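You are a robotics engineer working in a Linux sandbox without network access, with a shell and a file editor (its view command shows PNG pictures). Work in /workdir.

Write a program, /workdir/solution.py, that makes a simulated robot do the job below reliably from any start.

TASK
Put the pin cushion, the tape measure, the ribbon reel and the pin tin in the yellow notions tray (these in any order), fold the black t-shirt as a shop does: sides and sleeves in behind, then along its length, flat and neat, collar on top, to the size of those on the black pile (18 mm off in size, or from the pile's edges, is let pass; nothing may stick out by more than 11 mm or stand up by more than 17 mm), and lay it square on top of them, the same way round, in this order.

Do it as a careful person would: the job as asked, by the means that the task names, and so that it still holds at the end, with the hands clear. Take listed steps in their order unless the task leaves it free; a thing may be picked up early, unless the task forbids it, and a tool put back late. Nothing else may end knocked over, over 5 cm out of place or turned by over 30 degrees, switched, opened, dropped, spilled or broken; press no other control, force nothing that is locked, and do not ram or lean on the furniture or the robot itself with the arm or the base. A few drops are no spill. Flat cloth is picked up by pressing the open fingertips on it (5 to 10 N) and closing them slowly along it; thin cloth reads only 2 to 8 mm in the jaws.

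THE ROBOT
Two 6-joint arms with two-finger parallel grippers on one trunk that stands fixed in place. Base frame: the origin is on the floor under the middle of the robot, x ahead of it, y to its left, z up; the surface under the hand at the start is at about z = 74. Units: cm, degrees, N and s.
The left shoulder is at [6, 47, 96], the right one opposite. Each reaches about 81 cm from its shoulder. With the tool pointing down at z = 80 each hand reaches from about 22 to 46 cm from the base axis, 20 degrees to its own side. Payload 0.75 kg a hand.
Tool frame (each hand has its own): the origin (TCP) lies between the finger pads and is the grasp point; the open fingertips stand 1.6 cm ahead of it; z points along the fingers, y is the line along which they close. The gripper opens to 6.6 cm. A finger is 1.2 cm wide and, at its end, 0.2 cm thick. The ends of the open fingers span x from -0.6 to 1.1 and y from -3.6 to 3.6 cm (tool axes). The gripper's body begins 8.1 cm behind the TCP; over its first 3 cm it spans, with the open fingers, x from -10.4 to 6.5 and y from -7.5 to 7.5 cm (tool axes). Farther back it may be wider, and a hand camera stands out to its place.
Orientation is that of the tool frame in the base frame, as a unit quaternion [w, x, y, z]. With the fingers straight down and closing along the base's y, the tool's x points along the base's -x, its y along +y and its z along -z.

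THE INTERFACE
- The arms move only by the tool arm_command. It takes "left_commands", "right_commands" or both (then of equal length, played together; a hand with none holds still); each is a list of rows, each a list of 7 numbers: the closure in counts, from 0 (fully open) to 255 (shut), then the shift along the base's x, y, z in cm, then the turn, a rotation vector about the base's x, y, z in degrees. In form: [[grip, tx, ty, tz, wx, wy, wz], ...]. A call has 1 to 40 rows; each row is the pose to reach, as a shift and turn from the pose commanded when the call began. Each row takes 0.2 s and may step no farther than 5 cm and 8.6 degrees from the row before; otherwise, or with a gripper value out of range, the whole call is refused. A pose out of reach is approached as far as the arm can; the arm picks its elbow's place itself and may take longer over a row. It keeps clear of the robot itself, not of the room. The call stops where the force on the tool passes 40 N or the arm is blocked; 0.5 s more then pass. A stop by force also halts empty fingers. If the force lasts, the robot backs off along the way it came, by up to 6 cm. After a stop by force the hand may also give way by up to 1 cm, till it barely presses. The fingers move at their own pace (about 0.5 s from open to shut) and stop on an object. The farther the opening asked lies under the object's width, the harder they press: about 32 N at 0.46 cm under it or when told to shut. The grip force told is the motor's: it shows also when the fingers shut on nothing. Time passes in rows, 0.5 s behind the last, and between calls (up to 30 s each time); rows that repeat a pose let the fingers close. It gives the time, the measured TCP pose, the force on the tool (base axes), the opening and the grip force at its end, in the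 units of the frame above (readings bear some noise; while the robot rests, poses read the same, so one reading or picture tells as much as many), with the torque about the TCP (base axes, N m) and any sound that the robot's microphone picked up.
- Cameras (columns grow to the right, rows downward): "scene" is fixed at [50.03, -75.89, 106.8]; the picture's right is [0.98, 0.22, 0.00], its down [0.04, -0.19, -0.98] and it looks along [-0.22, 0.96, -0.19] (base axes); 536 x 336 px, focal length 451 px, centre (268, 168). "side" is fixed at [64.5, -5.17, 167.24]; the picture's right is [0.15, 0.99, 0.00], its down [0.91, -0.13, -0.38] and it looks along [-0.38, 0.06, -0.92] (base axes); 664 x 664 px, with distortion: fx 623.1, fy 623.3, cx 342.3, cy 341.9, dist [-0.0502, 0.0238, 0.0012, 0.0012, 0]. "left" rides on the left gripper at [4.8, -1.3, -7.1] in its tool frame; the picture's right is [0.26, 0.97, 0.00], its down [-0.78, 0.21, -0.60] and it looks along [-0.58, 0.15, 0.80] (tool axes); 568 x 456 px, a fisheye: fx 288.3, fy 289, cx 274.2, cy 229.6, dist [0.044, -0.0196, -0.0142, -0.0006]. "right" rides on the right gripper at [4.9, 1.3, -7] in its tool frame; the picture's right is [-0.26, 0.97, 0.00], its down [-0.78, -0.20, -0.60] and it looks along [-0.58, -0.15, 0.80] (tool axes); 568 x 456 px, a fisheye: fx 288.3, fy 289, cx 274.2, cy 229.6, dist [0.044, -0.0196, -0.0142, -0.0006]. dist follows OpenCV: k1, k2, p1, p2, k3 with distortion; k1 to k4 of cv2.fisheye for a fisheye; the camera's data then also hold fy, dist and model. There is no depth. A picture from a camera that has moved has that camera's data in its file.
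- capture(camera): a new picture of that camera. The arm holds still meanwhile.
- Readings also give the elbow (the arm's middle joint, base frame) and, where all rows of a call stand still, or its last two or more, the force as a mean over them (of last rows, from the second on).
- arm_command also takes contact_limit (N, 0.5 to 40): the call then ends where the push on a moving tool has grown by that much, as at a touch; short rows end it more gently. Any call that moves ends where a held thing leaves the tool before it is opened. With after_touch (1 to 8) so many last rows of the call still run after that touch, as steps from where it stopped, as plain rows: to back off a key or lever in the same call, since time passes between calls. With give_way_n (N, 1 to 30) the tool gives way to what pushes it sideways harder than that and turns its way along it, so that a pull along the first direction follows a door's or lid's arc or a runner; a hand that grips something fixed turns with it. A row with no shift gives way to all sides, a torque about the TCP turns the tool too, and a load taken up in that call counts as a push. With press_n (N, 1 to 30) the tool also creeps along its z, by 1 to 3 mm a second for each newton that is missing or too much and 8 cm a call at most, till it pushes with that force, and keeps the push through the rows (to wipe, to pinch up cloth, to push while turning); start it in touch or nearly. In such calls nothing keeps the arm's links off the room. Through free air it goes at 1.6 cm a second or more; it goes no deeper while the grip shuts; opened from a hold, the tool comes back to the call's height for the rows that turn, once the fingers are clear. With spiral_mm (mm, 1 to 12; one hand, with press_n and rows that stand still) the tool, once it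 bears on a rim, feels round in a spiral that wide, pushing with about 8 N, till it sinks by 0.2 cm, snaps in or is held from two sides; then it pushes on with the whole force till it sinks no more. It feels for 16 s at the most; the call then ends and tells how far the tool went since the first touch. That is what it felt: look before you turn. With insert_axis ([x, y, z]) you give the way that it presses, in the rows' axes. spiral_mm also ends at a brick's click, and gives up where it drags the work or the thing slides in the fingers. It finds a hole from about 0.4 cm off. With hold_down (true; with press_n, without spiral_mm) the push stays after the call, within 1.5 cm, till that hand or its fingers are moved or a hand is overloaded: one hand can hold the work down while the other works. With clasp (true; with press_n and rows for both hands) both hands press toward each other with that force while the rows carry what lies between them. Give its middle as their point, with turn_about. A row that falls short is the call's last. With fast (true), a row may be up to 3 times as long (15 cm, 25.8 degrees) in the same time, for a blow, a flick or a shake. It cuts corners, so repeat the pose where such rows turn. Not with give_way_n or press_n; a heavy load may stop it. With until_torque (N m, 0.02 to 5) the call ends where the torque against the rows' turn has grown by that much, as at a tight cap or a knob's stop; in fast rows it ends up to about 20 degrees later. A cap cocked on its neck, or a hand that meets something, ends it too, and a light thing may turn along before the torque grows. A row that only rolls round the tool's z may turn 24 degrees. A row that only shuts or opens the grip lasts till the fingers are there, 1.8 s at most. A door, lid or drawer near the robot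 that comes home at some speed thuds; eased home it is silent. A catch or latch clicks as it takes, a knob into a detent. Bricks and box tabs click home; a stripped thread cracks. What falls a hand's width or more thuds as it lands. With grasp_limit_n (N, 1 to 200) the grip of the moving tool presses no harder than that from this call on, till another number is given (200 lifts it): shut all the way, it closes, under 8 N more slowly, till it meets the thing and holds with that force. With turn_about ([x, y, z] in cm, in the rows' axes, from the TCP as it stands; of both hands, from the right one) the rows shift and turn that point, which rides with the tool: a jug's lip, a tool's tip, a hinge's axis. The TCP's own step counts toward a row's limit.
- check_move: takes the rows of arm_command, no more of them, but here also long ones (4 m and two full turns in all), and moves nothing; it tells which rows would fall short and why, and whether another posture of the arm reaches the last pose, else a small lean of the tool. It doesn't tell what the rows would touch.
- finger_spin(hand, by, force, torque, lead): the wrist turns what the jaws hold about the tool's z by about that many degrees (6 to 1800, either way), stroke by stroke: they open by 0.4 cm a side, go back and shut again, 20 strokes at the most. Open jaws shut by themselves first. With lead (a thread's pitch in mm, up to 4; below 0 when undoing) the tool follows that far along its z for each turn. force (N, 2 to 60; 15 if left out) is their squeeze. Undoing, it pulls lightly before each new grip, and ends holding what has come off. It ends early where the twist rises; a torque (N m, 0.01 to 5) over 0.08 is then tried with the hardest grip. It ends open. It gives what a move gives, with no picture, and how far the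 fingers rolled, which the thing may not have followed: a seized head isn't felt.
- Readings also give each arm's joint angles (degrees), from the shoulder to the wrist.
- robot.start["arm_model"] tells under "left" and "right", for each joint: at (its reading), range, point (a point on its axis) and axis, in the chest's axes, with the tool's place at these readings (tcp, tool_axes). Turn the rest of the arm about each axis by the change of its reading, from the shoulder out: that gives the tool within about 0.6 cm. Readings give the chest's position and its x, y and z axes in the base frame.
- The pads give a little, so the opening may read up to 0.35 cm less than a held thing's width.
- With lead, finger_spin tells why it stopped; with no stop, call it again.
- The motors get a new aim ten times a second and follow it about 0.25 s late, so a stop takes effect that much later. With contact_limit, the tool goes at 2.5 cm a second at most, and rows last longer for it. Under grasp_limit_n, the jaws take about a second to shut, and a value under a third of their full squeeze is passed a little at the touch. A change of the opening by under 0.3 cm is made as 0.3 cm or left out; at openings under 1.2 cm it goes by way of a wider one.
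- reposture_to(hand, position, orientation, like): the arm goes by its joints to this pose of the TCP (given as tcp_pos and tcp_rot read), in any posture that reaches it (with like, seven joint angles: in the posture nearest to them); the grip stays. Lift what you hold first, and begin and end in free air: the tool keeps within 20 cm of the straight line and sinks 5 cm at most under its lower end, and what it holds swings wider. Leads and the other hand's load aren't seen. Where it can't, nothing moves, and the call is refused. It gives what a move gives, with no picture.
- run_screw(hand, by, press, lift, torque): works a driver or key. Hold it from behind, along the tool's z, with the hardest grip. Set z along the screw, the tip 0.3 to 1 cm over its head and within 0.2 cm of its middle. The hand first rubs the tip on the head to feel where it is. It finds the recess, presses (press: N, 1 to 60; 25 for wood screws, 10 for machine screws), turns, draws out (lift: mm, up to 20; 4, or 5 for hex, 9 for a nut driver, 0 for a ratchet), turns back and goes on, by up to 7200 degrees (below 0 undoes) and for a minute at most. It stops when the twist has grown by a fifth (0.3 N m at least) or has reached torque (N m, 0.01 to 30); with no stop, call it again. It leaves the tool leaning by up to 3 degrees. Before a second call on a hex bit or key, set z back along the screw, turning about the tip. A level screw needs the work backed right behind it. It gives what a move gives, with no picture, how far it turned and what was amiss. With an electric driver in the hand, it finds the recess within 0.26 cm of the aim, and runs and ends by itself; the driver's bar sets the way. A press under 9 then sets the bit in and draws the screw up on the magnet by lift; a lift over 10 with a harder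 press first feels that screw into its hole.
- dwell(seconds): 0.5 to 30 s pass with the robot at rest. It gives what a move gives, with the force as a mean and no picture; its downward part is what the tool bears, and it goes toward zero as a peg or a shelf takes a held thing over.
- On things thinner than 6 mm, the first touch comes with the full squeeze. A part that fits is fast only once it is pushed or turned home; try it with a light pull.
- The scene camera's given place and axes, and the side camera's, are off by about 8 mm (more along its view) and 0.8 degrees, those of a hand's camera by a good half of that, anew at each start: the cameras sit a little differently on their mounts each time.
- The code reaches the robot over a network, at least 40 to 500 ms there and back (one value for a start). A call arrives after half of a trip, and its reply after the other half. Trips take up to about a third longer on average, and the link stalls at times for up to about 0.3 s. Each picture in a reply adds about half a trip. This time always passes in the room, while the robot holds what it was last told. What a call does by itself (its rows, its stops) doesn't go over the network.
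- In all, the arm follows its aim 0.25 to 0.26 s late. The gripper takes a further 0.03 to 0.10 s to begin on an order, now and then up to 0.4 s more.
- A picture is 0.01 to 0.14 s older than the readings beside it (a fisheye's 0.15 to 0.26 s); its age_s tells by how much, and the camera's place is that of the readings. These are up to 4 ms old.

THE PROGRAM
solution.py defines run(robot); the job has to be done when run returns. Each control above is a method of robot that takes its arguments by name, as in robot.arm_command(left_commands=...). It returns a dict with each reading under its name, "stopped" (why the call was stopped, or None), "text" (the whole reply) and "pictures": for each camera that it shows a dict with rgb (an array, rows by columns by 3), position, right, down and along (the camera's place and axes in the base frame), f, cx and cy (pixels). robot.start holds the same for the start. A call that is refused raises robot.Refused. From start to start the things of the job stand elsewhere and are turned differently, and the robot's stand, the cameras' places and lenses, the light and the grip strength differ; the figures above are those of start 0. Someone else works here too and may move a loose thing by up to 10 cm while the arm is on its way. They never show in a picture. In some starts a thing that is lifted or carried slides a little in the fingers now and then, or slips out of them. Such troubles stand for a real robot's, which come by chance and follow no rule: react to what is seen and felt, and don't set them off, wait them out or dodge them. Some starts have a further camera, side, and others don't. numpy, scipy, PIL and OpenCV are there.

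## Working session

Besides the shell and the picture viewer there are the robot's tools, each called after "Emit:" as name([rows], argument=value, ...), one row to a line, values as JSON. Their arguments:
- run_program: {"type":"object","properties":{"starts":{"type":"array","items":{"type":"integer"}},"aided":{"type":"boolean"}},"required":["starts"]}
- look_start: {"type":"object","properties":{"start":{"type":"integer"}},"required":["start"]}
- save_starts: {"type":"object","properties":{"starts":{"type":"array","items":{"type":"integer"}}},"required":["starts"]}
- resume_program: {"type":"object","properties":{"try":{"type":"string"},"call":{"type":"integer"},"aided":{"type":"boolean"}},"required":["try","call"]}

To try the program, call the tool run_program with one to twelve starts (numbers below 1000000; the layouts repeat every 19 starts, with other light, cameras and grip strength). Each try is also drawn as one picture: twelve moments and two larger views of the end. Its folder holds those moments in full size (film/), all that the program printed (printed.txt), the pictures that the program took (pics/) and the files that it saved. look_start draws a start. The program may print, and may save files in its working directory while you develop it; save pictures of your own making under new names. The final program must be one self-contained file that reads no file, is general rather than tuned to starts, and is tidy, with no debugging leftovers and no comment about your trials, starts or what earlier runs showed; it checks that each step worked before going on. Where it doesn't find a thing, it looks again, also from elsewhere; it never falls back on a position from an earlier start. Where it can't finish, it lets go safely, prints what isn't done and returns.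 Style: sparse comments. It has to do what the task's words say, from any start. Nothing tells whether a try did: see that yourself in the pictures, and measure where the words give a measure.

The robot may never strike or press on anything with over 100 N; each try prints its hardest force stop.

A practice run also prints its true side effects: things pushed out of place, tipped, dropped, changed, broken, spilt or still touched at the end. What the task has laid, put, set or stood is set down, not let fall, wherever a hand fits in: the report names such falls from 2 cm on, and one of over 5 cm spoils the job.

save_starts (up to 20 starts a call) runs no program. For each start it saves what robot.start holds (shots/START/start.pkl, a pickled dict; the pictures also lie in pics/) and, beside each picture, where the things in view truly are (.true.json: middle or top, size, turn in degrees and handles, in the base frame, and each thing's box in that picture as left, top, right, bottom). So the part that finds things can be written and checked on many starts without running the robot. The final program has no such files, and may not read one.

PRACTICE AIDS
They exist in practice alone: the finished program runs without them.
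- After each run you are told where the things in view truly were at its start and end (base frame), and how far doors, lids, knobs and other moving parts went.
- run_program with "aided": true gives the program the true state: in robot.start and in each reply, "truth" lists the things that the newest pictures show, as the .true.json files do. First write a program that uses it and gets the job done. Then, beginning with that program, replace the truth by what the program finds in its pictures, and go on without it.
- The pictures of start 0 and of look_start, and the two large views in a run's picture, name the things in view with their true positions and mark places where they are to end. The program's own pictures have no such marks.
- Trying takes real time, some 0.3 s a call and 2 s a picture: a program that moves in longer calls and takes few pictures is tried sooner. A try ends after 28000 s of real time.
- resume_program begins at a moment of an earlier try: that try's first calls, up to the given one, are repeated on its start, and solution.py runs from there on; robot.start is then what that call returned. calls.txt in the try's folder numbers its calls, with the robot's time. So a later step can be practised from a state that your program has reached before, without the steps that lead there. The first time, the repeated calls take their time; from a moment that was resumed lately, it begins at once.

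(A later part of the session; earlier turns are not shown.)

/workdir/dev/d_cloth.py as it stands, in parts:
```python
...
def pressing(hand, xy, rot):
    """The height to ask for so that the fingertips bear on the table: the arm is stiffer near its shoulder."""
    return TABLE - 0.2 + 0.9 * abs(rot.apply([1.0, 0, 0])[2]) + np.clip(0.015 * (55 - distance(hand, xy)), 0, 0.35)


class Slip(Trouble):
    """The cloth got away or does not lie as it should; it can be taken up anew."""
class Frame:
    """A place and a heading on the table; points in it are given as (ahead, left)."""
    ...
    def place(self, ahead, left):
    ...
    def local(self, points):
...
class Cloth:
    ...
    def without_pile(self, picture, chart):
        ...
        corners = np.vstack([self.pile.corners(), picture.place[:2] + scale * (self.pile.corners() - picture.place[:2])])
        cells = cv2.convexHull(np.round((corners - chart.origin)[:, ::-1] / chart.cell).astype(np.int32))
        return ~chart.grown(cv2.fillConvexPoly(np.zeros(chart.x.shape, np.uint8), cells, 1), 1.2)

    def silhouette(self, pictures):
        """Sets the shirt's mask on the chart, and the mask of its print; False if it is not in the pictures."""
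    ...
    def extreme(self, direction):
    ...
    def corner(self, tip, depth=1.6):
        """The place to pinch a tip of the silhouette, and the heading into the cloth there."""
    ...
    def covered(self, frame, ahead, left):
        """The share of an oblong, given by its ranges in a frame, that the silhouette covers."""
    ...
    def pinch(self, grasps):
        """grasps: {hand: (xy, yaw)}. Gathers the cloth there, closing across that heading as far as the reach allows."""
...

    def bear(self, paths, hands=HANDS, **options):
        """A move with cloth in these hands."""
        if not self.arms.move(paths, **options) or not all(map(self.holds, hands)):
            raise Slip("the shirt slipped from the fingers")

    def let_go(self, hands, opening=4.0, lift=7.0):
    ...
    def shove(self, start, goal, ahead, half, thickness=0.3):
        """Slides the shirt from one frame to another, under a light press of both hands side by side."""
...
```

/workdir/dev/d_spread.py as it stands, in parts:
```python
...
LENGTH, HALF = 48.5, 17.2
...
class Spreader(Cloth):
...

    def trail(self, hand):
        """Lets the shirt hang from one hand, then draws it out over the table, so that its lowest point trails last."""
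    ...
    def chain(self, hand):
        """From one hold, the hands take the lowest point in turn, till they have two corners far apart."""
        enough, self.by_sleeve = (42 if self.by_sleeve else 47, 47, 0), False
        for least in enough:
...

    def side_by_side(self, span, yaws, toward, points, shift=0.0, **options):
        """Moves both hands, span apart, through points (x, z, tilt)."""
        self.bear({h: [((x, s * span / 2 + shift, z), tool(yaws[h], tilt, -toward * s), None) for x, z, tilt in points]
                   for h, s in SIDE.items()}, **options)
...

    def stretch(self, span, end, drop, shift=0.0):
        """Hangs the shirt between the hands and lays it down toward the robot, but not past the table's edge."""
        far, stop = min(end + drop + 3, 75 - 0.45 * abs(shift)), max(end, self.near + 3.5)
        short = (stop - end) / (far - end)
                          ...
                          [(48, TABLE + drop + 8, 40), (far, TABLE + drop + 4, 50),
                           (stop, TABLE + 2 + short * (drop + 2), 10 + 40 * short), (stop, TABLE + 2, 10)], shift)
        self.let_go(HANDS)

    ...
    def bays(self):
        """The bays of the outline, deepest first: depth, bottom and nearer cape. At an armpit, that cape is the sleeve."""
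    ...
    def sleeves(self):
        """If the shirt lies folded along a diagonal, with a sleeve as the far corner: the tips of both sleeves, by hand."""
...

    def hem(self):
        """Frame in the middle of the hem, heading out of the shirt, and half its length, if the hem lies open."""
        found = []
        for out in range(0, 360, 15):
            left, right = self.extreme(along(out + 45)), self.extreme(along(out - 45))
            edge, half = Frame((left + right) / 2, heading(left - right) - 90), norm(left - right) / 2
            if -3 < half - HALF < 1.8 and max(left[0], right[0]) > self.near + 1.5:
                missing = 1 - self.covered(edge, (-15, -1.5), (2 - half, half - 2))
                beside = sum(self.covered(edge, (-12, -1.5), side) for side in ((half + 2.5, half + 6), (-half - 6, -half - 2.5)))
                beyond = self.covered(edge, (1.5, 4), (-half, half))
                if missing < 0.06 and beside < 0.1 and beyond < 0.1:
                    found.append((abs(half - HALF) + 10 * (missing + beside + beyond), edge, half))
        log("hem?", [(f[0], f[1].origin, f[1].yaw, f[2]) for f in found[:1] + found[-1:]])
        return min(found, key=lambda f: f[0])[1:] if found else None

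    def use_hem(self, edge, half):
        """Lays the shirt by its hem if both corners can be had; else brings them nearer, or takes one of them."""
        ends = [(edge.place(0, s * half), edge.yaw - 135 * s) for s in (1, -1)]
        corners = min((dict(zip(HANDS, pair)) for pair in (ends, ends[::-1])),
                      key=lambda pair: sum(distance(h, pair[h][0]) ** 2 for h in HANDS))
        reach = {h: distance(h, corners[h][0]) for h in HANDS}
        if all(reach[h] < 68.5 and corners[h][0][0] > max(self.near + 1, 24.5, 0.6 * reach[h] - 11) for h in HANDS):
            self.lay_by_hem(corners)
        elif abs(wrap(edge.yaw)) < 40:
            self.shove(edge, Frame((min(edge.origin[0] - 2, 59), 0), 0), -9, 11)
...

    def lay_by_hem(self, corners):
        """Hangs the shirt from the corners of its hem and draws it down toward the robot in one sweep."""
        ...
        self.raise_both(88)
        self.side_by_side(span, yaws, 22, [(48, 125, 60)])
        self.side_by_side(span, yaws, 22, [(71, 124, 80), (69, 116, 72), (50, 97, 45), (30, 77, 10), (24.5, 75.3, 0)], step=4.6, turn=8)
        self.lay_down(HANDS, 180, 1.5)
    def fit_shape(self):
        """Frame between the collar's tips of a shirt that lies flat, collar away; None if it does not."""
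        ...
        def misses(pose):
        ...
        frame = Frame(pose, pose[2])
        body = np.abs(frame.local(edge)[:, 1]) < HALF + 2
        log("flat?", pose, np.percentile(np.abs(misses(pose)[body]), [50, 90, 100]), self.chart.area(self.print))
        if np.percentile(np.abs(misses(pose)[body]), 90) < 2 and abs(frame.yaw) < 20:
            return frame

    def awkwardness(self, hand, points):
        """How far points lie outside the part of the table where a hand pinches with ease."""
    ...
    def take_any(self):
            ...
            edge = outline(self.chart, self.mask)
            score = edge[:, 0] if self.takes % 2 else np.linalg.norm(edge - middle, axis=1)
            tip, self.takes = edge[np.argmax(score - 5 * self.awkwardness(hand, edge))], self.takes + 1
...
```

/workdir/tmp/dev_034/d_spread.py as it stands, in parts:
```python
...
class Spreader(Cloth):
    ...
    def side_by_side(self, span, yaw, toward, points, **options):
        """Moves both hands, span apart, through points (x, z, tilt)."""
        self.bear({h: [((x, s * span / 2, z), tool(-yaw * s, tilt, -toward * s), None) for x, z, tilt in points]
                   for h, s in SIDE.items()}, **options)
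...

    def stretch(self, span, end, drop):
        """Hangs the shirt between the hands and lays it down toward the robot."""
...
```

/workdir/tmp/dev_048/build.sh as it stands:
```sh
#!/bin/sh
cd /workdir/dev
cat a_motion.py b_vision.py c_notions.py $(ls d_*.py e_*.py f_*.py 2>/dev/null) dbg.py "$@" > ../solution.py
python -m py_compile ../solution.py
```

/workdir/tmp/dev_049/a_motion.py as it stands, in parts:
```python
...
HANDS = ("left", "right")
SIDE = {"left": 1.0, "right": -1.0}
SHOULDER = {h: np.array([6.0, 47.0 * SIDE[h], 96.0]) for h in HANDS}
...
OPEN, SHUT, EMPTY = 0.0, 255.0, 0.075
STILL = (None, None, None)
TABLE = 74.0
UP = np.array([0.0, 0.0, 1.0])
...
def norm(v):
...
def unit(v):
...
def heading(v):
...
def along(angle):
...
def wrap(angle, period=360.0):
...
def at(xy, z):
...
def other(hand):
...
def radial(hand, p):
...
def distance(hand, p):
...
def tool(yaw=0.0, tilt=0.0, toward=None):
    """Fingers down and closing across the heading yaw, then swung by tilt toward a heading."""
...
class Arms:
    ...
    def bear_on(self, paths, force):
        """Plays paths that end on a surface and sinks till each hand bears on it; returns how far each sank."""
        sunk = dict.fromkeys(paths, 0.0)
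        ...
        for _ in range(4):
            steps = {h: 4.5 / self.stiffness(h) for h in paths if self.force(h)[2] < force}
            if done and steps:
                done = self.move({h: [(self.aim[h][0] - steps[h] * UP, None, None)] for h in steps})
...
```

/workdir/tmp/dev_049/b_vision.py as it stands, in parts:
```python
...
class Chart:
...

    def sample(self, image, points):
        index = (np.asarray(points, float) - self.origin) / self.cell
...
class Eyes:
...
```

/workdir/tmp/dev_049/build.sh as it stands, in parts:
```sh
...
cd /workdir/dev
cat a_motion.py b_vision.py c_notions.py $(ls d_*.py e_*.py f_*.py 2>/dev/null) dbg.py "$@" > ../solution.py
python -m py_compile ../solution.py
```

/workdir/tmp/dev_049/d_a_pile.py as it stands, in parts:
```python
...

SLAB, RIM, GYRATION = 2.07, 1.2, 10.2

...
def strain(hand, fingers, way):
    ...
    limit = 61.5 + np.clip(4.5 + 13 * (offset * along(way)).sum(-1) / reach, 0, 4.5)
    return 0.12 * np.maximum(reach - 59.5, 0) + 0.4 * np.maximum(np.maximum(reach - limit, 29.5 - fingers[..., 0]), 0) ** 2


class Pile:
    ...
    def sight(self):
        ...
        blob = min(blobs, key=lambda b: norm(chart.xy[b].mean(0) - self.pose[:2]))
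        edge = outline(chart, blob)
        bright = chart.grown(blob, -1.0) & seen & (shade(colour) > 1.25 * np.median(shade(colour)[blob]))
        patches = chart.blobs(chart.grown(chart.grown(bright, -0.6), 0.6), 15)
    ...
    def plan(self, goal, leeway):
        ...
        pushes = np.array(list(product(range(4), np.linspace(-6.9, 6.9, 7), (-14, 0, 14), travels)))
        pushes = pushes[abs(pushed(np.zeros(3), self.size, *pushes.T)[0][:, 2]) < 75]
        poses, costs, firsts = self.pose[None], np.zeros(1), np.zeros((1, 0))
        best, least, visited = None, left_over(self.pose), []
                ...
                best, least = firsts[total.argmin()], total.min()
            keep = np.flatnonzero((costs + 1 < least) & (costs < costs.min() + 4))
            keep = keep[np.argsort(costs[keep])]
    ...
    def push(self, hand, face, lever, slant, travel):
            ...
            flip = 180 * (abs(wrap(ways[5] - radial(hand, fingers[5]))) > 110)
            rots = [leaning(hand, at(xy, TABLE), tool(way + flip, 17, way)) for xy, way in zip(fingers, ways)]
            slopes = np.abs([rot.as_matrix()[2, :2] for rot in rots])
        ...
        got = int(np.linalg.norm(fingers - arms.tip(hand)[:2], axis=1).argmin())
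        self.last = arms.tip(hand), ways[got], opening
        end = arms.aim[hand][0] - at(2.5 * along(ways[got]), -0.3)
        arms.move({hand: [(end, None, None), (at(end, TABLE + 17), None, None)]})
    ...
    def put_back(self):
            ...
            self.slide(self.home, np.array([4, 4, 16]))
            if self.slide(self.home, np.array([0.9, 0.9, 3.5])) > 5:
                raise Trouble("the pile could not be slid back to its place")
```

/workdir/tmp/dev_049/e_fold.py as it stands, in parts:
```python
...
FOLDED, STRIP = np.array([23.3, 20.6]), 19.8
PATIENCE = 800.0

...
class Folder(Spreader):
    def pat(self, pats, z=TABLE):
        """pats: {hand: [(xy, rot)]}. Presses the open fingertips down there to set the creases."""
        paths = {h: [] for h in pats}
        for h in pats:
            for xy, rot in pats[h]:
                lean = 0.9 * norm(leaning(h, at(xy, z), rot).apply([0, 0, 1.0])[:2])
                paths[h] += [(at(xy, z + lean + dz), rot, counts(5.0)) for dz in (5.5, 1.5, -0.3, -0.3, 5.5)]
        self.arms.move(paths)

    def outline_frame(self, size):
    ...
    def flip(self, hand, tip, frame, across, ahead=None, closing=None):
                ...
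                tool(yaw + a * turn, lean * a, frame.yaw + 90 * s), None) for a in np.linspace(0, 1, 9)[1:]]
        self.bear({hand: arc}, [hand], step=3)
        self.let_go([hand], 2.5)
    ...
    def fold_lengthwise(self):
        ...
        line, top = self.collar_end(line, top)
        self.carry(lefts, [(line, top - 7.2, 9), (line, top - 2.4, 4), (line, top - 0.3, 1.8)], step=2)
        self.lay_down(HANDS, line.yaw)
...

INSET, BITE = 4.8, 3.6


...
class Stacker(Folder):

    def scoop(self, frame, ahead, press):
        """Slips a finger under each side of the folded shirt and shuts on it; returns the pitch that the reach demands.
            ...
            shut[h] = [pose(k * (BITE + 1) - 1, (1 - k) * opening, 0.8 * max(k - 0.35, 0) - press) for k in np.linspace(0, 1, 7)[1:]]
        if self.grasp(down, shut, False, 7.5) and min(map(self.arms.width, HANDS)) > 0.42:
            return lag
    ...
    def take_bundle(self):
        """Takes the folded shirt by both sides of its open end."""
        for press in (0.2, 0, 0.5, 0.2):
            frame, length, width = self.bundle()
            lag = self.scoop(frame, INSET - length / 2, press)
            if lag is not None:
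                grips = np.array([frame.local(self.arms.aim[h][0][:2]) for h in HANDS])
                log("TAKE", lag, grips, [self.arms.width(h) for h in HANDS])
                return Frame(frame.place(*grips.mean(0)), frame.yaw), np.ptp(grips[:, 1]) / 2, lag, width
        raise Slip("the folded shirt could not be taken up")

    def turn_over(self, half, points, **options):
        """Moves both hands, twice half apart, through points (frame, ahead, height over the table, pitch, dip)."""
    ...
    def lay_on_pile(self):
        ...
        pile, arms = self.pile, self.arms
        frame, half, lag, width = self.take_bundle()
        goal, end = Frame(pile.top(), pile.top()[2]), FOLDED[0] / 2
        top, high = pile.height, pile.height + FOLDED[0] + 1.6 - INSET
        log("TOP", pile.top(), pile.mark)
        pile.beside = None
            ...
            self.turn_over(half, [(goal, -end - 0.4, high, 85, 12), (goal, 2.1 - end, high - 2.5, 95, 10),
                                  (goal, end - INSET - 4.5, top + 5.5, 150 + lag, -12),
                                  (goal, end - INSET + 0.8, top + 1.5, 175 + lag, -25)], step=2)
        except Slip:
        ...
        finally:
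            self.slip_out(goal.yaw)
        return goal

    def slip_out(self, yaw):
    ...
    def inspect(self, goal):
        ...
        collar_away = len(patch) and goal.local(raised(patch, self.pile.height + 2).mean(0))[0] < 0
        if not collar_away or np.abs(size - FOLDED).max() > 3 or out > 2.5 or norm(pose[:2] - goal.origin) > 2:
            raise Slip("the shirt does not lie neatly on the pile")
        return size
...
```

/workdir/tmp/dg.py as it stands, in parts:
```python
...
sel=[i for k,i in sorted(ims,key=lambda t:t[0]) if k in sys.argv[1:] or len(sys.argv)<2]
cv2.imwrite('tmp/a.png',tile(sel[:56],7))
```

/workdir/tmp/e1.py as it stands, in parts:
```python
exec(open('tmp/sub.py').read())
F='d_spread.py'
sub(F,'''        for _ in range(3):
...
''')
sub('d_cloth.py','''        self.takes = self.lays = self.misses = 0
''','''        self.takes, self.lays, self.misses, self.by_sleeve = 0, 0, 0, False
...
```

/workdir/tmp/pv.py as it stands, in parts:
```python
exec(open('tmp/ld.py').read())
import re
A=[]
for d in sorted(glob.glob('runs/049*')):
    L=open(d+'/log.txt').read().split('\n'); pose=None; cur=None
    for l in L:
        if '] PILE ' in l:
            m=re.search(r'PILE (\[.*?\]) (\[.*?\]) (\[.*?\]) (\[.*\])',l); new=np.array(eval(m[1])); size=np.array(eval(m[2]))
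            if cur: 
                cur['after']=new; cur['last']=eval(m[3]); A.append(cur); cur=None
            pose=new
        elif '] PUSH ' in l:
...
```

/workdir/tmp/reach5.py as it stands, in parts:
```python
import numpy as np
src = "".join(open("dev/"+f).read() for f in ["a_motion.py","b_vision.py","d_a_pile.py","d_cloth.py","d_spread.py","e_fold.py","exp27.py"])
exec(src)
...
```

```bash
cd /workdir; cat > tmp/e2.py <<'EOF'
exec(open('tmp/sub.py').read())
# ---- motion
sub('a_motion.py','''        """Plays paths that end on a surface and sinks till each hand bears on it; returns how far each sank."""''',
'''        """Plays paths that end on a surface and sinks or rises till each hand bears on it lightly; returns how far each sank."""''')
sub('a_motion.py','''            steps = {h: 4.5 / self.stiffness(h) for h in paths if self.force(h)[2] < force}
''','''            felt = {h: self.force(h)[2] for h in paths}
            steps = {h: (4.5 if felt[h] < force else 11 - felt[h]) / self.stiffness(h) for h in paths if not force <= felt[h] < 15}
''')
# ---- cloth
sub('d_cloth.py','''    return TABLE - 0.2 + 0.9 * abs(rot.apply([1.0, 0, 0])[2]) + np.clip(0.015 * (55 - distance(hand, xy)), 0, 0.35)
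''','''    return TABLE + 0.9 * abs(rot.apply([1.0, 0, 0])[2]) + np.interp(distance(hand, xy), [35, 48, 58, 66, 72], [0.25, 0.1, -0.15, -0.5, -0.7])
''')
sub('d_cloth.py','''    def bear(self, paths, hands=HANDS, **options):
        """A move with cloth in these hands."""
        if not self.arms.move(paths, **options) or not all(map(self.holds, hands)):
            raise Slip("the shirt slipped from the fingers")
''','''    def bear(self, paths, hands=HANDS, slack=0.0, **options):
        """A move with cloth in these hands; one that lays it down may end early, within slack of its goal."""
        if not self.arms.move(paths, **options) or not all(map(self.holds, hands)):
            if any(norm(self.arms.tip(h) - paths[h][-1][0]) >= slack for h in hands):
                raise Slip("the shirt slipped from the fingers")
''')
# ---- spread
F='d_spread.py'
s=open('dev/'+F).read()
a=s.index('    def trail(self'); b=s.index('    def side_by_side(')
s=s[:a]+'''    def trail(self, hand, short):
        """Lets the shirt hang from one hand, then draws it out over the table, so that its lowest point trails last."""
        s, free, arms = SIDE[hand], other(hand), self.arms
        x = max(self.near + 15, 38)
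        top = np.array([x, s * (47 - np.sqrt(70 ** 2 - (x - 6) ** 2)), 132])
        end = top + ([-8, 38 * s, -47] if short else [-8, 57 * s, -41])
        self.bear({hand: [(arms.aim[hand][0] + 8 * UP, None, None), (top, tool(radial(hand, top), 60), None), STILL,
                          (top - 32 * short * UP, None, None), (end, tool(radial(hand, end), 35 if short else 15), None)],
                   free: [(arms.aim[free][0] + 8 * UP, None, OPEN), ((x - 10, -38 * s, 104), tool(), None), STILL, STILL,
                          ((x - 5, -5 * s, 104), tool(), None)]}, [hand], rest=2)
        return unit(top[:2] - end[:2])

    def take_lowest(self, hand, way):
        """Pinches the end of the trailing shirt; False if that is out of reach or not to be had."""
        watch = self.arms.aim[hand]
        for depth in (1.5, 2.5, 4):
            if self.silhouette([self.eyes.picture(hand)]):
                log("LOWEST", hand, self.extreme(way))
                if distance(hand, self.extreme(way)) > 71:
                    break
                if self.pinch({hand: self.corner(self.extreme(way), depth)}):
                    return True
                self.let_go([hand])
                self.arms.go(hand, *watch, OPEN, rest=2)
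            else:
                self.arms.go(hand, watch[0] - at(3 * depth * way, -4), rest=2)
        return False

    def chain(self, hand):
        """From one hold, the hands take the lowest point in turn, till they have two corners far apart."""
        enough, self.by_sleeve = (42 if self.by_sleeve else 47, 47, 47, 0), False
        for least in enough:
            if not any(self.take_lowest(other(hand), self.trail(hand, short)) for short in (False, True)):
                self.arms.withdraw()
                raise Slip("the shirt's lowest point could not be pinched")
            span, hand = norm(self.arms.tip("left") - self.arms.tip("right")) + 2, other(hand)
            log("SPAN", span)
            if span > least:
                break
            enough = enough
        self.lays = 0
        self.stretch(span, 28, 35)

'''.replace("            enough = enough\n","").replace("47, 47, 47, 0","47, 47, 0")+s[b:]
open('dev/'+F,'w').write(s)
sub(F,'''(stop, TABLE + 2, 10)], shift)
''','''(stop, TABLE + 2, 10)], slack=6)
''')
sub(F,'''    def stretch(self, span, end, drop, shift=0.0):''','''    def stretch(self, span, end, drop):''')
sub(F,'''min(end + drop + 3, 75 - 0.45 * abs(shift))''','''min(end + drop + 3, 75)''')
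sub(F,'''points, shift=0.0, **options):''','''points, **options):''')
sub(F,'''s * span / 2 + shift, z)''','''s * span / 2, z)''')
s=open('dev/'+F).read()
a=s.index('    def hem(self'); b=s.index('    def lay_by_hem(')
s=s[:a]+'''    def hem(self):
        """Frame in the middle of the hem, heading out of the shirt, and half its length, if it lies open on the far side."""
        found = []
        for out in range(-45, 46, 15):
            left, right = self.extreme(along(out + 45)), self.extreme(along(out - 45))
            edge, half = Frame((left + right) / 2, heading(left - right) - 90), norm(left - right) / 2
            if -3 < half - HALF < 1 and abs(wrap(edge.yaw)) < 40:
                missing = 1 - self.covered(edge, (-15, -1.5), (2 - half, half - 2))
                beside = sum(self.covered(edge, (-12, -1.5), side) for side in ((half + 2.5, half + 6), (-half - 6, -half - 2.5)))
                beyond = self.covered(edge, (1.5, 4), (-half, half))
                if missing < 0.06 and beside < 0.1 and beyond < 0.1:
                    found.append((abs(half - HALF) + 10 * (missing + beside + beyond), edge, half))
        log("hem?", [(f[0], f[1].origin, f[1].yaw, f[2]) for f in found[:1] + found[-1:]])
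        return min(found, key=lambda f: f[0])[1:] if found else None

    def use_hem(self, edge, half):
        """Lays the shirt by its hem if both corners can be had; else brings them nearer."""
        corners = {h: (edge.place(0, s * half), edge.yaw - 135 * s) for h, s in SIDE.items()}
        if all(distance(h, corners[h][0]) < 68.5 for h in HANDS):
            self.lay_by_hem(corners)
        else:
            self.shove(edge, Frame((min(edge.origin[0] - 2, 59), 0), 0), -9, 11)

'''+s[b:]
open('dev/'+F,'w').write(s)
sub(F,'[(48, 125, 60)]','[(48, 127, 60)]')
sub(F,'''[(71, 124, 80), (69, 116, 72), (50, 97, 45), (30, 77, 10), (24.5, 75.3, 0)], step=4.6, turn=8)''',
'''[(71, 126, 80), (69, 116, 72), (50, 97, 45), (30, 77, 10), (25.3, 75.3, 0)],
                          slack=8, step=4.6, turn=8)''')
sub(F,'''        body = np.abs(frame.local(edge)[:, 1]) < HALF + 2
        log("flat?", pose, np.percentile(np.abs(misses(pose)[body]), [50, 90, 100]), self.chart.area(self.print))
        if np.percentile(np.abs(misses(pose)[body]), 90) < 2 and abs(frame.yaw) < 20:
            return frame
''','''        ahead, left = frame.local(edge).T
        body, collar = np.abs(misses(pose)[abs(left) < HALF + 2]), misses(pose)[(ahead > -8) & (abs(left) < 12)]
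        log("flat?", pose, np.percentile(body, [50, 90, 100]), collar.max(initial=0), self.chart.area(self.print))
        if np.percentile(body, 90) < 2 and collar.max(initial=0) < 1.9 and abs(frame.yaw) < 20:
            return frame
''')
sub(F,'''score = edge[:, 0] if self.takes % 2 else np.linalg.norm(edge - middle, axis=1)''','''score = edge[:, 0] if self.takes % 2 else np.linalg.norm(edge - middle, axis=1) - 0.15 * edge[:, 0]''')
# ---- fold
F='e_fold.py'
sub(F,'''        paths = {h: [] for h in pats}
        for h in pats:
            for xy, rot in pats[h]:
                lean = 0.9 * norm(leaning(h, at(xy, z), rot).apply([0, 0, 1.0])[:2])
                paths[h] += [(at(xy, z + lean + dz), rot, counts(5.0)) for dz in (5.5, 1.5, -0.3, -0.3, 5.5)]
        self.arms.move(paths)
''','''        for spots in zip(*pats.values()):
            paths = {}
            for h, (xy, rot) in zip(pats, spots):
                lowest = np.abs(leaning(h, at(xy, z), rot).as_matrix()[2, :2]) @ [0.9, 2.5]
                paths[h] = [(at(xy, z + lowest + dz), rot, counts(5.0)) for dz in (5.5, 1.5, -0.3, -0.3, 5.5)]
            if not self.arms.move(paths):
                self.arms.move({h: [(at(self.arms.aim[h][0], z + 6), None, None)] for h in pats})
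''')
sub(F,'self.bear({hand: arc}, [hand], step=3)','self.bear({hand: arc}, [hand], slack=6, step=3)')
sub(F,'(line, top - 0.3, 1.8)], step=2)','(line, top - 0.3, 1.8)], slack=2.5, step=2)')
sub(F,'175 + lag, -25)], step=2)','175 + lag, -25)], slack=2.5, step=2)')
sub(F,'''INSET, BITE = 4.8, 3.6
''','''BITE, TRAILING = 3.6, (0.6, 0.6)
''')
sub(F,'def scoop(self, frame, ahead, press):','def scoop(self, frame, ahead, press, thickness):')
sub(F,'min(map(self.arms.width, HANDS)) > 0.42','min(map(self.arms.width, HANDS)) > thickness')
sub(F,'''        """Takes the folded shirt by both sides of its open end."""
        for press in (0.2, 0, 0.5, 0.2):
            frame, length, width = self.bundle()
            lag = self.scoop(frame, INSET - length / 2, press)
''','''        """Takes the folded shirt by both sides of its open end, farther from that end if a layer is missed."""
        for inset, press, thickness in ((4.8, 0.05, 0.42), (5.6, -0.1, 0.4), (6.4, 0.2, 0.35), (6.4, 0, 0.3)):
            frame, length, width = self.bundle()
            lag = self.scoop(frame, inset - length / 2, press, thickness)
''')
sub(F,'np.ptp(grips[:, 1]) / 2, lag, width\n','np.ptp(grips[:, 1]) / 2, lag, width, inset\n')
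sub(F,'''        frame, half, lag, width = self.take_bundle()
        goal, end = Frame(pile.top(), pile.top()[2]), FOLDED[0] / 2
        top, high = pile.height, pile.height + FOLDED[0] + 1.6 - INSET
''','''        frame, half, lag, width, inset = self.take_bundle()
        square = Frame(pile.top(), pile.top()[2])
        goal, end = Frame(square.place(*TRAILING), square.yaw), FOLDED[0] / 2
        top, high = pile.height, pile.height + FOLDED[0] + 1.6 - inset
''')
sub(F,'end - INSET - 4.5','end - inset - 4.5'); sub(F,'end - INSET + 0.8','end - inset + 0.8')
sub(F,'''            self.slip_out(goal.yaw)
        return goal
''','''            self.slip_out(goal.yaw)
        return square
''')
sub(F,'''        if not collar_away or np.abs(size - FOLDED).max() > 3 or out > 2.5 or norm(pose[:2] - goal.origin) > 2:
''','''        askew = norm(pose[:2] - goal.origin) > 2 or abs(pose[2] - goal.yaw) > 6.5
        if askew or not collar_away or np.abs(size - FOLDED).max() > 3 or out > 2:
''')
sub(F,'PATIENCE = 800.0','PATIENCE = 850.0')
# ---- pile
F='d_a_pile.py'
sub(F,'SLAB, RIM, GYRATION = 2.07, 1.2, 10.2','SLAB, RIM, GYRATION = 2.07, 0.4, 10.2')
sub(F,'''    return 0.12 * np.maximum(reach - 59.5, 0) + 0.4 * np.maximum(np.maximum(reach - limit, 29.5 - fingers[..., 0]), 0) ** 2
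''','''    leaning_back = 0.5 * np.maximum(reach - limit, 0) + 50 * (reach > 68)
    return 0.12 * np.maximum(reach - 59.5, 0) + leaning_back + 0.4 * np.maximum(29.5 - fingers[..., 0], 0) ** 2
''')
sub(F,'''        edge = outline(chart, blob)
        bright =''','''        blob = ndimage.binary_fill_holes(blob | chart.grown(chart.hull(chart.xy[blob]), -2.5))
        edge = outline(chart, blob)
        bright =''')
sub('b_vision.py','''    def sample(self, image, points):''','''    def hull(self, points):
        cells = cv2.convexHull(np.round((points - self.origin)[:, ::-1] / self.cell).astype(np.int32))
        return cv2.fillConvexPoly(np.zeros(self.x.shape, np.uint8), cells, 1) > 0

    def sample(self, image, points):''')
sub('d_cloth.py','''        cells = cv2.convexHull(np.round((corners - chart.origin)[:, ::-1] / chart.cell).astype(np.int32))
        return ~chart.grown(cv2.fillConvexPoly(np.zeros(chart.x.shape, np.uint8), cells, 1), 1.2)
''','''        return ~chart.grown(chart.hull(corners), 1.2)
''')
sub(F,'''        pushes = pushes[abs(pushed(np.zeros(3), self.size, *pushes.T)[0][:, 2]) < 75]
''','''        turns = pushed(np.zeros(3), self.size, *pushes.T)[0][:, 2]
        pushes = pushes[(abs(turns) < 75) & (pushes[:, 3] > np.where(pushes[:, 2], 7, 1.2))]
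''')
sub(F,'tool(way + flip, 17, way)','tool(way + flip, 21, way)')
sub(F,'''            if self.slide(self.home, np.array([0.9, 0.9, 3.5])) > 5:''','''            if self.slide(self.home, np.array([1.5, 1.5, 6])) > 3:''')
sub(F,'''        self.last = arms.tip(hand), ways[got], opening
''','')
EOF
python tmp/e2.py && dev/build.sh && python tmp/dg.py none >/dev/null; python - <<'EOF'
exec(open('/workdir/tmp/dg.py').read().replace("cv2.imwrite","0 and cv2.imwrite"))
EOF
ls shots | head -50; cat shots/14/pics/*scene*.true.json | head -60
```

```text
Counter({'hem': 42, 'none': 36, 'pick sleeve': 35, 'two 23 chain': 35, 'flat': 26, 'two 23': 7, 'pick other': 4, 'pick hem': 1})
0
1
10
100
1003
1004
1005
101
102
11
12
123456
13
14
15
16
17
18
19
2
20
20006
20007
21
3
300008
300009
38
4
5
555555
57
6
7
777777
8
9
999998
999999
{"time_s": 0.0, "things": [{"name": "pin cushion", "centre": [45.4, 21.3, 75.6], "size": [4.6, 4.6, 3.2], "yaw": -101.0, "tilt": 0, "foot_top_z": [74.0, 77.2], "box": [274, 215, 294, 233]}, {"name": "yellow notions tray", "top": [65.9, 19.9, 74.4], "size": [16.0, 16.0], "yaw": 82.0}, {"name": "tape measure", "centre": [39.8, 12.6, 75.0], "size": [5.4, 5.0, 2.0], "yaw": 60.0, "tilt": 0, "foot_top_z": [74.0, 76.0], "box": [239, 230, 263, 246]}, {"name": "ribbon reel", "centre": [35.5, 27.9, 75.1], "size": [4.8, 4.8, 2.2], "yaw": -14.0, "tilt": 0, "foot_top_z": [74.0, 76.2], "box": [239, 208, 258, 222]}, {"name": "pin tin", "centre": [48.3, 2.0, 75.0], "size": [5.0, 3.5, 2.0], "yaw": -127.0, "tilt": 0, "foot_top_z": [74.0, 76.0], "box": [267, 249, 298, 269]}, {"name": "black t-shirt", "centre": [59.5, -19.9, 77.0], "corners": [[50.4, -10.2, 75.5], [58.3, -30.5, 75.3], [70.8, -23.8, 74.6], [59.7, -9.9, 74.9]], "top_z": 82.8, "own_corners": [[51.8, -17.7, 74.2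], [58.3, -22.8, 74.4], [58.2, -28.5, 74.1], [54.2, -10.9, 74.1]], "lies_open": 0.18, "neck": [69.4, -22.6, 74.9], "box": [268, 260, 409, 336]}, {"name": "notions tray", "centre": [65.9, 19.9, 75.5], "size": [17.0, 17.0, 3.0], "yaw": -98.0, "tilt": 0, "foot_top_z": [74.0, 77.0], "box": [330, 212, 416, 255]}]}
```

```bash
cd /workdir; cat > tmp/ps.py <<'EOF'
exec(open('tmp/ld.py').read())
import json
log=lambda *a:0
near_by={0:18.75, 1:23.25, 2:23.5, 3:24, 4:29.25, 5:28.6, 6:24, 7:29.5, 8:29, 9:24.25, 10:28.75, 11:29, 12:23.75, 13:23.6, 14:28.75, 15:29.5, 16:34, 17:30, 18:24.25}
P={}
for d in glob.glob('shots/*'):
    for f in glob.glob(d+'/pics/*.true.json'):
        T=[t for t in json.load(open(f))['things'] if 'folded' in t['name']]
        if T: t=max(T,key=lambda t:t['centre'][2]); P[int(d[6:])]=(*t['centre'][:2],wrap(t['yaw']+90))
P[2028]=(60,-71,22)
rng=np.random.default_rng(1)
class A: grip={'left':0,'right':0}
class Sim(Pile):
    def measure(s): s.pose=s.true+rng.normal(0,[.25,.25,.7])
    def push(s,hand,face,lever,slant,travel):
        ends,fingers,ways=pushed(s.pose,s.size,face,lever,slant,np.linspace(0,travel,9))
        r=np.linalg.norm(np.vstack([fingers,fingers[0]-3*along(ways[0])])-SHOULDER[hand][:2],axis=1).max()
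        rel=abs(wrap(ways[0]-radial(hand,fingers[0])))
        s.rec.append('%s%d/%.0f/%.0f:%.0f%s'%(hand[0],face,lever,travel,r,'!'*int(r>63 and rel>110)))
        t=max(travel+rng.normal(-.2,.6),0)
        e=pushed(s.true,s.size,face,lever+rng.normal(0,.5),slant*.7,np.array(t))[0]; e[2]+= (ends[-1,2]-s.pose[2]-(e[2]-s.true[2]))*.7*(slant!=0)
        s.true=e; s.measure()
todo=sorted(P,key=lambda k:-distance('right',P[k]))[int(sys.argv[1]):int(sys.argv[2])]
for k in todo:
    p=Sim(A,None,near_by[k%19],P[k]); p.true=np.array(P[k],float); p.rec=[]; p.home=p.pose.copy(); p.beside=((70,0),0,np.array([12,10]))
    t0=time.time(); a=p.slide(p.station,np.array([2,4,8])); r1=p.rec; p.rec=[]; p.beside=None
    p.slide(p.home,np.array([4,4,16])); b=p.slide(p.home,np.array([1.5,1.5,6]))
    print(k,k%19,np.round(P[k]),'r %.0f'%distance('right',P[k]),'| %.1f'%a,len(r1),' '.join(r1),'| %.1f'%b,np.round(p.true-p.home,1),len(p.rec),' '.join(p.rec),'%.0fs'%(time.time()-t0),flush=True)
EOF
(timeout 500 python tmp/ps.py 0 8 > tmp/o1 &  timeout 500 python tmp/ps.py 8 16 > tmp/o2; wait); cat tmp/o1 tmp/o2
```

```text
2028 14 [ 60 -71  22] r 59 | 0.4 6 r1/-2/14:68! r1/2/14:60 r1/5/14:53 r1/0/14:45 r1/-2/3:37 r1/0/10:46 | 0.3 [ 0.2 -0.5 -0.1] 4 r3/2/28:61 r3/5/12:42 r3/0/28:51 r0/0/2:52 11s
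```

```bash
cd /workdir; cat > tmp/di.py <<'EOF'
exec(open('tmp/dv.py').read())
log=lambda *a:0
src=open('tmp/dev_049/d_spread.py').read(); G=dict(globals()); exec(src,G); Old=G['Spreader']
for o in D:
    c=mk(o); a,b=Old.hem(c),c.hem(); f0,f1=Old.fit_shape(c),c.fit_shape()
    if bool(f0)!=bool(f1): print('flat changed',o['run'],o['k'])
    if f0: continue
    if bool(a)!=bool(b):
        e,h=a or b; M=o['marks']; print(o['run'],o['k'],bool(a),bool(b),e.origin.round(0),round(wrap(e.yaw)),round(h,1),[np.linalg.norm(M[:2]-e.place(0,s*h),axis=1).min().round(1) for s in (1,-1)])
EOF
python tmp/di.py
```

```text
048_start2014 126 True False [40. 18.] 62 17.2 [np.float64(0.3), np.float64(0.6)]
048_start2016 111 True False [ 46. -14.] -97 16.5 [np.float64(0.5), np.float64(3.2)]
048_start2030 120 True False [68.  7.] -2 18.3 [np.float64(36.9), np.float64(2.8)]
049_start2022 171 True False [64.  1.] 6 18.4 [np.float64(1.1), np.float64(37.6)]
049_start2022 241 True False [ 47. -25.] -87 16.7 [np.float64(6.7), np.float64(5.2)]
049_start2022 255 True False [ 47. -25.] -87 16.7 [np.float64(6.7), np.float64(5.2)]
049_start2031 157 True False [59. -9.] -11 18.9 [np.float64(7.2), np.float64(40.0)]
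049_start2031 236 True False [46. 17.] 48 16.5 [np.float64(1.3), np.float64(15.0)]
flat changed 049_start2031 315
```

```bash
cd /workdir; python - <<'EOF'
exec(open('tmp/sub.py').read())
sub('d_a_pile.py','0.5 * np.maximum(reach - limit, 0) + 50 * (reach > 68)','0.2 * np.maximum(reach - limit, 0) ** 2 + 50 * (reach > 68)')
sub('d_a_pile.py','costs.min() + 4','costs.min() + 7')
s=open('tmp/ps.py').read()
a=s.index("for d in glob.glob('shots"); b=s.index("P[2028]")
s=s[:a]+'''import re
for d in sorted(glob.glob('runs/0[34]*')):
    if not os.path.exists(d+'/log.txt'): continue
    t=open(d+'/log.txt').read()
    m=re.search(r'PILE (\\[.*?\\])',t); k=int(d.split('start')[1].split('_')[0]) if 'start' in d else None
    if m and k is not None and 'RESUME' not in t:
        v=eval(m[1])
        if len(v)==3 and v[1]<-35: P[k]=tuple(v)
P[14]=(62,-70,35); P[33]=(64,-60,25); P[17]=(64,-62,-30); P[36]=(57,-76,5);P[52]=(60,-71,170);P[71]=(60,-71,-80)
'''+s[b:]
open('tmp/ps.py','w').write(s)
EOF
dev/build.sh; (timeout 550 python tmp/ps.py 0 11 > tmp/o1 &  timeout 550 python tmp/ps.py 11 24 > tmp/o2; wait); cat tmp/o1 tmp/o2
```

```text
14 14 [ 62 -70  35] r 61 | 0.4 7 r2/5/8:66! r0/7/14:65 r0/0/14:59 r1/-7/14:59 r1/-7/6:38 r1/0/14:38 r1/0/14:44 | 1.6 [ 2.   1.2 -1.9] 4 r3/5/28:62 r3/-5/12:55 r3/2/28:51 r3/-2/2:55 25s
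17 17 [ 64 -62 -30] r 60 | 0.2 5 r1/7/14:64 r1/7/14:66 r1/2/14:61 r1/-5/14:45 r1/2/10:47 | 1.6 [ 1.7 -0.5  5.6] 5 r3/5/28:62 r3/-5/28:58 r0/2/16:49 r1/-7/2:57 r1/-7/2:57 14s
33 14 [ 64 -60  25] r 59 | 0.9 5 r1/-5/10:65! r1/7/14:61 r1/5/14:61 r1/-5/14:47 r1/0/10:47 | 2.1 [2.6 1.7 0.4] 4 l3/5/9:61 r3/2/28:56 r3/5/21:49 r3/-5/4:61 13s
2028 14 [ 60 -71  22] r 59 | 0.9 5 r1/-5/14:67! r1/7/14:61 r1/2/14:61 r1/-5/14:49 r1/0/14:43 | 1.1 [-0.1 -0.5 -4.9] 4 r3/2/28:60 r3/-2/12:46 r3/0/28:53 r0/7/2:56 11s
52 14 [ 60 -71 170] r 59 | 0.8 6 r3/0/8:64! r3/7/14:62 r3/-7/10:53 r0/-7/14:60 r1/-7/14:56 r1/0/14:45 | 0.4 [ 0.2 -0.2 -1.7] 6 r3/2/28:60 r3/2/9:41 r2/5/21:55 r2/7/9:38 r2/7/9:48 r2/7/2:50 23s
71 14 [ 60 -71 -80] r 59 | 0.3 6 r2/-5/8:65! r2/7/14:61 r2/5/14:61 r2/2/14:57 r1/5/10:42 r1/0/14:44 | 1.8 [ 1.7 -1.1 -6.6] 3 r3/5/28:61 r3/-7/28:55 r0/-5/21:61 19s
36 17 [ 57 -76   5] r 59 | 0.8 7 r1/-5/8:64! r1/7/14:61 r1/5/14:60 r1/-2/14:47 r1/2/8:42 r1/2/6:43 r1/-2/10:42 | 1.3 [1.9 1.  1.2] 3 r3/2/28:62 r3/-2/28:53 r3/0/16:54 16s
2021 7 [ 56. -74.  -3.] r 56 | 0.7 6 r1/0/14:63! r1/7/14:60 r1/2/14:55 r1/-2/6:41 r1/-2/14:37 r1/5/8:47 | 0.7 [ 0.3  0.9 -0.8] 9 r3/5/21:59 r3/-2/21:53 r3/0/28:53 r1/-5/2:64! r1/-5/2:63! r1/-7/2:61 r1/-7/2:58 r1/-5/2:57 r3/0/8:56 19s
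2019 5 [ 60. -62. -13.] r 56 | 0.3 5 r1/7/14:63 r1/2/14:59 r1/2/8:50 r1/-2/14:44 r1/-2/10:43 | 1.1 [ 1.  -0.6  2.8] 3 r3/7/12:61 r3/2/21:50 r3/-2/28:60 10s
2031 17 [ 60. -60.   2.] r 56 | 0.6 5 r1/2/14:63 r1/5/14:62 r1/2/8:53 r1/-5/14:45 r1/-5/10:41 | 1.5 [1.7 0.5 4. ] 4 r3/5/21:60 r3/0/16:49 r3/-2/21:55 r3/-7/2:59 9s
5 5 [ 60. -62. -13.] r 56 | 0.4 5 r1/7/14:62 r1/2/14:60 r1/0/10:53 r1/-5/10:43 r1/-5/14:42 | 0.8 [-0.5  0.8  3. ] 4 r3/7/9:60 r3/0/28:55 r3/-2/16:54 r3/-7/6:60 10s
16 16 [ 61. -54. -28.] r 56 | 0.8 4 r1/7/14:60 r1/7/14:61 r1/-2/14:54 r1/0/14:50 | 0.5 [0.2 0.4 1.9] 4 l3/5/12:64 r3/2/16:57 r3/0/28:60 r1/-7/2:50 7s
2030 16 [ 61. -54. -29.] r 55 | 0.8 5 r3/7/4:58 r1/7/14:60 r1/5/14:60 r1/-2/14:48 r1/-5/14:44 | 0.8 [ 1.1 -0.1 -3.2] 3 r3/5/16:61 r3/-2/28:55 r0/-2/12:47 9s
8 8 [ 58. -60. -18.] r 54 | 0.6 5 r1/7/14:59 r1/5/14:58 r1/-5/6:44 r1/-2/14:40 r1/2/10:46 | 0.7 [-0.5  0.6 -4. ] 3 r3/7/16:60 r3/0/16:55 r3/-2/28:58 9s
2029 15 [ 58. -55.  -9.] r 53 | 0.4 4 r1/7/14:59 r1/2/14:55 r1/0/14:46 r1/0/14:47 | 0.8 [ 1.2  0.5 -0.2] 4 r3/5/28:61 r3/-7/21:59 r3/2/9:53 r0/2/2:41 6s
2024 10 [ 56. -61.  16.] r 52 | 0.1 5 r1/2/14:62 r1/2/14:51 r1/-7/8:43 r1/-2/8:35 r1/0/14:45 | 0.5 [-0.5  0.4 -1.9] 6 r3/5/21:62 r3/-2/9:52 r3/0/28:49 r2/5/8:65! r0/-7/4:40 r1/-2/2:60 10s
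2023 9 [ 57. -42. -27.] r 51 | 0.6 4 r2/-5/14:62 r2/0/14:53 r1/7/6:43 r1/0/10:44 | 0.5 [0.4 0.6 0.7] 3 r3/2/28:61 r0/-5/16:44 r1/-7/2:43 4s
9 9 [ 57. -42. -27.] r 51 | 0.6 4 r2/-5/14:62 r2/0/14:53 r1/7/6:43 r1/0/10:44 | 0.3 [ 0.2 -0.1  0.3] 4 r3/2/28:62 r0/-7/12:45 r3/5/2:56 r0/-2/2:43 3s
2018 4 [ 55. -58. -13.] r 50 | 0.5 4 r1/7/14:57 r1/0/14:52 r1/0/14:45 r1/2/14:46 | 1.1 [ 0.5 -0.8 -5.3] 4 r3/2/28:61 r3/-5/28:57 r0/7/4:40 r3/5/2:50 6s
2025 11 [ 50. -65.  -5.] r 47 | 0.8 6 r1/7/10:57 r1/0/14:50 r1/-5/8:38 r1/-2/4:32 r1/0/14:39 r1/5/8:47 | 0.4 [-0.2  0.1  2.4] 6 r3/2/28:59 r3/0/28:48 r3/-7/2:51 r2/5/2:63! r2/5/2:62 r1/-7/2:52 9s
2026 12 [ 47. -64.  31.] r 44 | 0.5 6 r1/-2/14:55 r1/0/3:42 r1/-2/14:40 r1/2/14:40 r1/-7/10:37 r1/-2/8:43 | 0.5 [-1.1 -0.4  1.4] 3 l3/0/4:57 r3/2/28:61 r3/0/28:47 10s
13 13 [ 47. -55.  10.] r 41 | 0.5 4 r1/0/14:48 r1/0/14:42 r1/0/14:41 r1/-2/8:42 | 0.4 [-0.2  0.9 -0.7] 4 r3/2/28:62 r2/2/9:57 r3/-2/16:40 r0/-2/2:29 5s
2032 18 [ 43. -65.  -1.] r 41 | 0.8 5 r1/0/14:48 r1/2/10:43 r1/0/8:40 r1/-2/14:35 r1/0/14:44 | 0.6 [-0.8 -0.1 -0.6] 4 r3/2/28:61 r3/-2/21:52 r3/-5/12:43 r3/7/2:35 8s
0 0 [ 44. -61. -17.] r 41 | 0.8 4 r1/5/14:48 r1/0/14:44 r1/0/14:36 r1/0/14:43 | 0.6 [ 0.7  1.  -2.8] 3 r3/2/28:59 r2/0/9:58 r3/-5/21:47 6s
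```

```bash
cd /workdir; cat > tmp/dj.py <<'EOF'
exec(open('tmp/dv.py').read())
log=lambda *a:0
class N: tray=(np.array([64,38.]),0.)
ims=[]
for o in D:
    c=mk(o); c.notions=N
    M=o['marks']; lab=lambda p:('0123N'[np.argmin(np.linalg.norm(M-p,axis=1))], np.linalg.norm(M-p,axis=1).min().round(1))
    flat=bool(c.fit_shape())
    if not flat and (c.hem() or c.sleeves()): continue
    capes=sorted([cape for depth,b,cape in c.bays()[:2] if depth>2.5],key=lambda p:-p[1])
    if len(capes)==2:
        print(o['run'],o['k'],'FLAT'*flat,round(norm(capes[0]-capes[1])),[lab(p) for p in capes],[round(float(c.awkwardness(h,p)),1) for h,p in zip(HANDS,capes)],np.round(capes).tolist())
        def ex(im):
            for p in capes: cv2.circle(im,tuple(px(c.chart,p).tolist()),5,(0,0,255),2)
        if not flat: ims.append(draw(o,c,ex))
cv2.imwrite('tmp/a.png',tile(ims[:56],7))
EOF
python tmp/dj.py | sed 's/np.float64//g'
```

```text
048_start2014 126  27 [('N', (9.0)), ('3', (0.8))] [4.6, 0.0] [[22.0, -15.0], [47.0, -26.0]]
048_start2014 159 FLAT 47 [('2', (5.4)), ('3', (1.0))] [0.0, 0.0] [[63.0, 21.0], [62.0, -26.0]]
048_start2016 148  48 [('2', (4.8)), ('0', (1.7))] [0.8, 0.0] [[26.0, 22.0], [27.0, -26.0]]
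048_start2016 157  47 [('2', (2.2)), ('0', (1.3))] [0.0, 0.0] [[59.0, 14.0], [31.0, -25.0]]
048_start2016 193 FLAT 48 [('2', (4.1)), ('3', (1.5))] [0.0, 0.0] [[63.0, 22.0], [60.0, -26.0]]
048_start2017 138 FLAT 45 [('2', (1.1)), ('3', (5.1))] [3.2, 0.0] [[62.0, 26.0], [64.0, -20.0]]
048_start2021 126 FLAT 49 [('2', (0.4)), ('3', (5.2))] [3.8, 0.0] [[60.0, 26.0], [64.0, -22.0]]
048_start2023 118 FLAT 49 [('2', (0.7)), ('3', (4.4))] [5.9, 0.0] [[59.0, 28.0], [63.0, -20.0]]
048_start2023 224 FLAT 48 [('3', (0.8)), ('2', (4.5))] [3.5, 0.0] [[61.0, 26.0], [64.0, -22.0]]
048_start2023 269 FLAT 51 [('2', (0.2)), ('3', (0.7))] [5.6, 0.0] [[55.0, 28.0], [61.0, -23.0]]
048_start2025 120 FLAT 49 [('3', (1.7)), ('2', (2.0))] [3.2, 0.0] [[60.0, 26.0], [62.0, -24.0]]
048_start2025 162 FLAT 50 [('2', (1.4)), ('3', (1.6))] [2.3, 0.0] [[58.0, 25.0], [59.0, -25.0]]
048_start2030 111  30 [('3', (5.8)), ('2', (14.5))] [0.0, 1.7] [[44.0, 20.0], [34.0, -9.0]]
048_start2030 142  17 [('2', (1.9)), ('3', (1.7))] [0.0, 7.5] [[58.0, 21.0], [62.0, 4.0]]
048_start2030 251  50 [('3', (1.5)), ('2', (1.7))] [0.8, 5.4] [[35.0, 26.0], [70.0, -11.0]]
048_start2031 148 FLAT 53 [('2', (1.3)), ('3', (0.6))] [6.2, 0.0] [[59.0, 29.0], [58.0, -25.0]]
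048_start2032 150 FLAT 52 [('2', (1.3)), ('3', (1.2))] [6.2, 0.0] [[60.0, 29.0], [60.0, -24.0]]
049_start2015 128 FLAT 46 [('2', (1.3)), ('3', (5.8))] [2.6, 0.0] [[60.0, 25.0], [63.0, -21.0]]
049_start2016 130  49 [('2', (1.3)), ('3', (0.7))] [0.2, 0.0] [[27.0, 25.0], [52.0, -16.0]]
049_start2016 195 FLAT 48 [('2', (3.9)), ('3', (1.1))] [1.4, 0.0] [[61.0, 24.0], [61.0, -24.0]]
049_start2018 149 FLAT 46 [('3', (5.6)), ('2', (1.1))] [0.0, 0.0] [[63.0, 20.0], [58.0, -26.0]]
049_start2018 192 FLAT 51 [('2', (2.5)), ('3', (0.8))] [1.4, 0.0] [[61.0, 24.0], [58.0, -27.0]]
049_start2020 130 FLAT 53 [('2', (1.1)), ('3', (0.9))] [6.5, 0.0] [[60.0, 29.0], [61.0, -24.0]]
049_start2022 181  29 [('2', (5.7)), ('N', (8.5))] [14.2, 0.0] [[60.0, -15.0], [34.0, -27.0]]
049_start2022 231  18 [('3', (1.3)), ('1', (2.0))] [0.0, 0.0] [[53.0, 2.0], [46.0, -14.0]]
049_start2022 273  21 [('N', (5.2)), ('2', (2.1))] [0.0, 13.2] [[31.0, 26.0], [51.0, 21.0]]
049_start2024 160 FLAT 48 [('2', (1.5)), ('3', (5.5))] [5.9, 0.0] [[59.0, 28.0], [64.0, -19.0]]
049_start2025 134 FLAT 50 [('3', (2.3)), ('2', (1.3))] [0.5, 0.0] [[60.0, 23.0], [59.0, -27.0]]
049_start2025 172 FLAT 53 [('2', (1.6)), ('3', (1.0))] [4.1, 0.0] [[58.0, 27.0], [58.0, -26.0]]
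049_start2026 118  20 [('N', (4.5)), ('2', (2.4))] [5.6, 0.0] [[27.0, -24.0], [47.0, -24.0]]
049_start2026 177  34 [('3', (2.1)), ('N', (4.5))] [0.0, 0.2] [[53.0, -2.0], [27.0, -23.0]]
049_start2026 309 FLAT 47 [('2', (1.6)), ('3', (3.8))] [2.3, 0.0] [[61.0, 25.0], [63.0, -23.0]]
049_start2028 109  46 [('2', (1.5)), ('3', (4.3))] [0.2, 0.0] [[31.0, 23.0], [42.0, -21.0]]
049_start2028 163 FLAT 47 [('3', (4.2)), ('2', (1.3))] [0.0, 0.0] [[63.0, 21.0], [61.0, -26.0]]
049_start2028 237 FLAT 48 [('2', (1.6)), ('3', (4.7))] [4.4, 0.0] [[60.0, 27.0], [64.0, -21.0]]
049_start2029 162 FLAT 47 [('2', (0.9)), ('3', (4.1))] [0.8, 0.0] [[62.0, 23.0], [61.0, -24.0]]
049_start2030 119 FLAT 47 [('3', (2.6)), ('2', (6.0))] [0.0, 0.0] [[62.0, 22.0], [55.0, -25.0]]
049_start2030 187  48 [('2', (0.7)), ('3', (1.7))] [2.1, 0.0] [[52.0, 26.0], [56.0, -21.0]]
049_start2030 232 FLAT 53 [('2', (0.6)), ('3', (1.8))] [4.1, 0.0] [[59.0, 27.0], [58.0, -26.0]]
049_start2031 218  24 [('2', (2.5)), ('N', (6.0))] [0.0, 0.0] [[50.0, -3.0], [36.0, -22.0]]
049_start2031 277  50 [('2', (2.2)), ('3', (0.8))] [4.1, 0.0] [[58.0, 27.0], [62.0, -24.0]]
049_start2031 315  53 [('2', (2.4)), ('3', (0.8))] [4.7, 0.0] [[61.0, 27.0], [62.0, -25.0]]
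```

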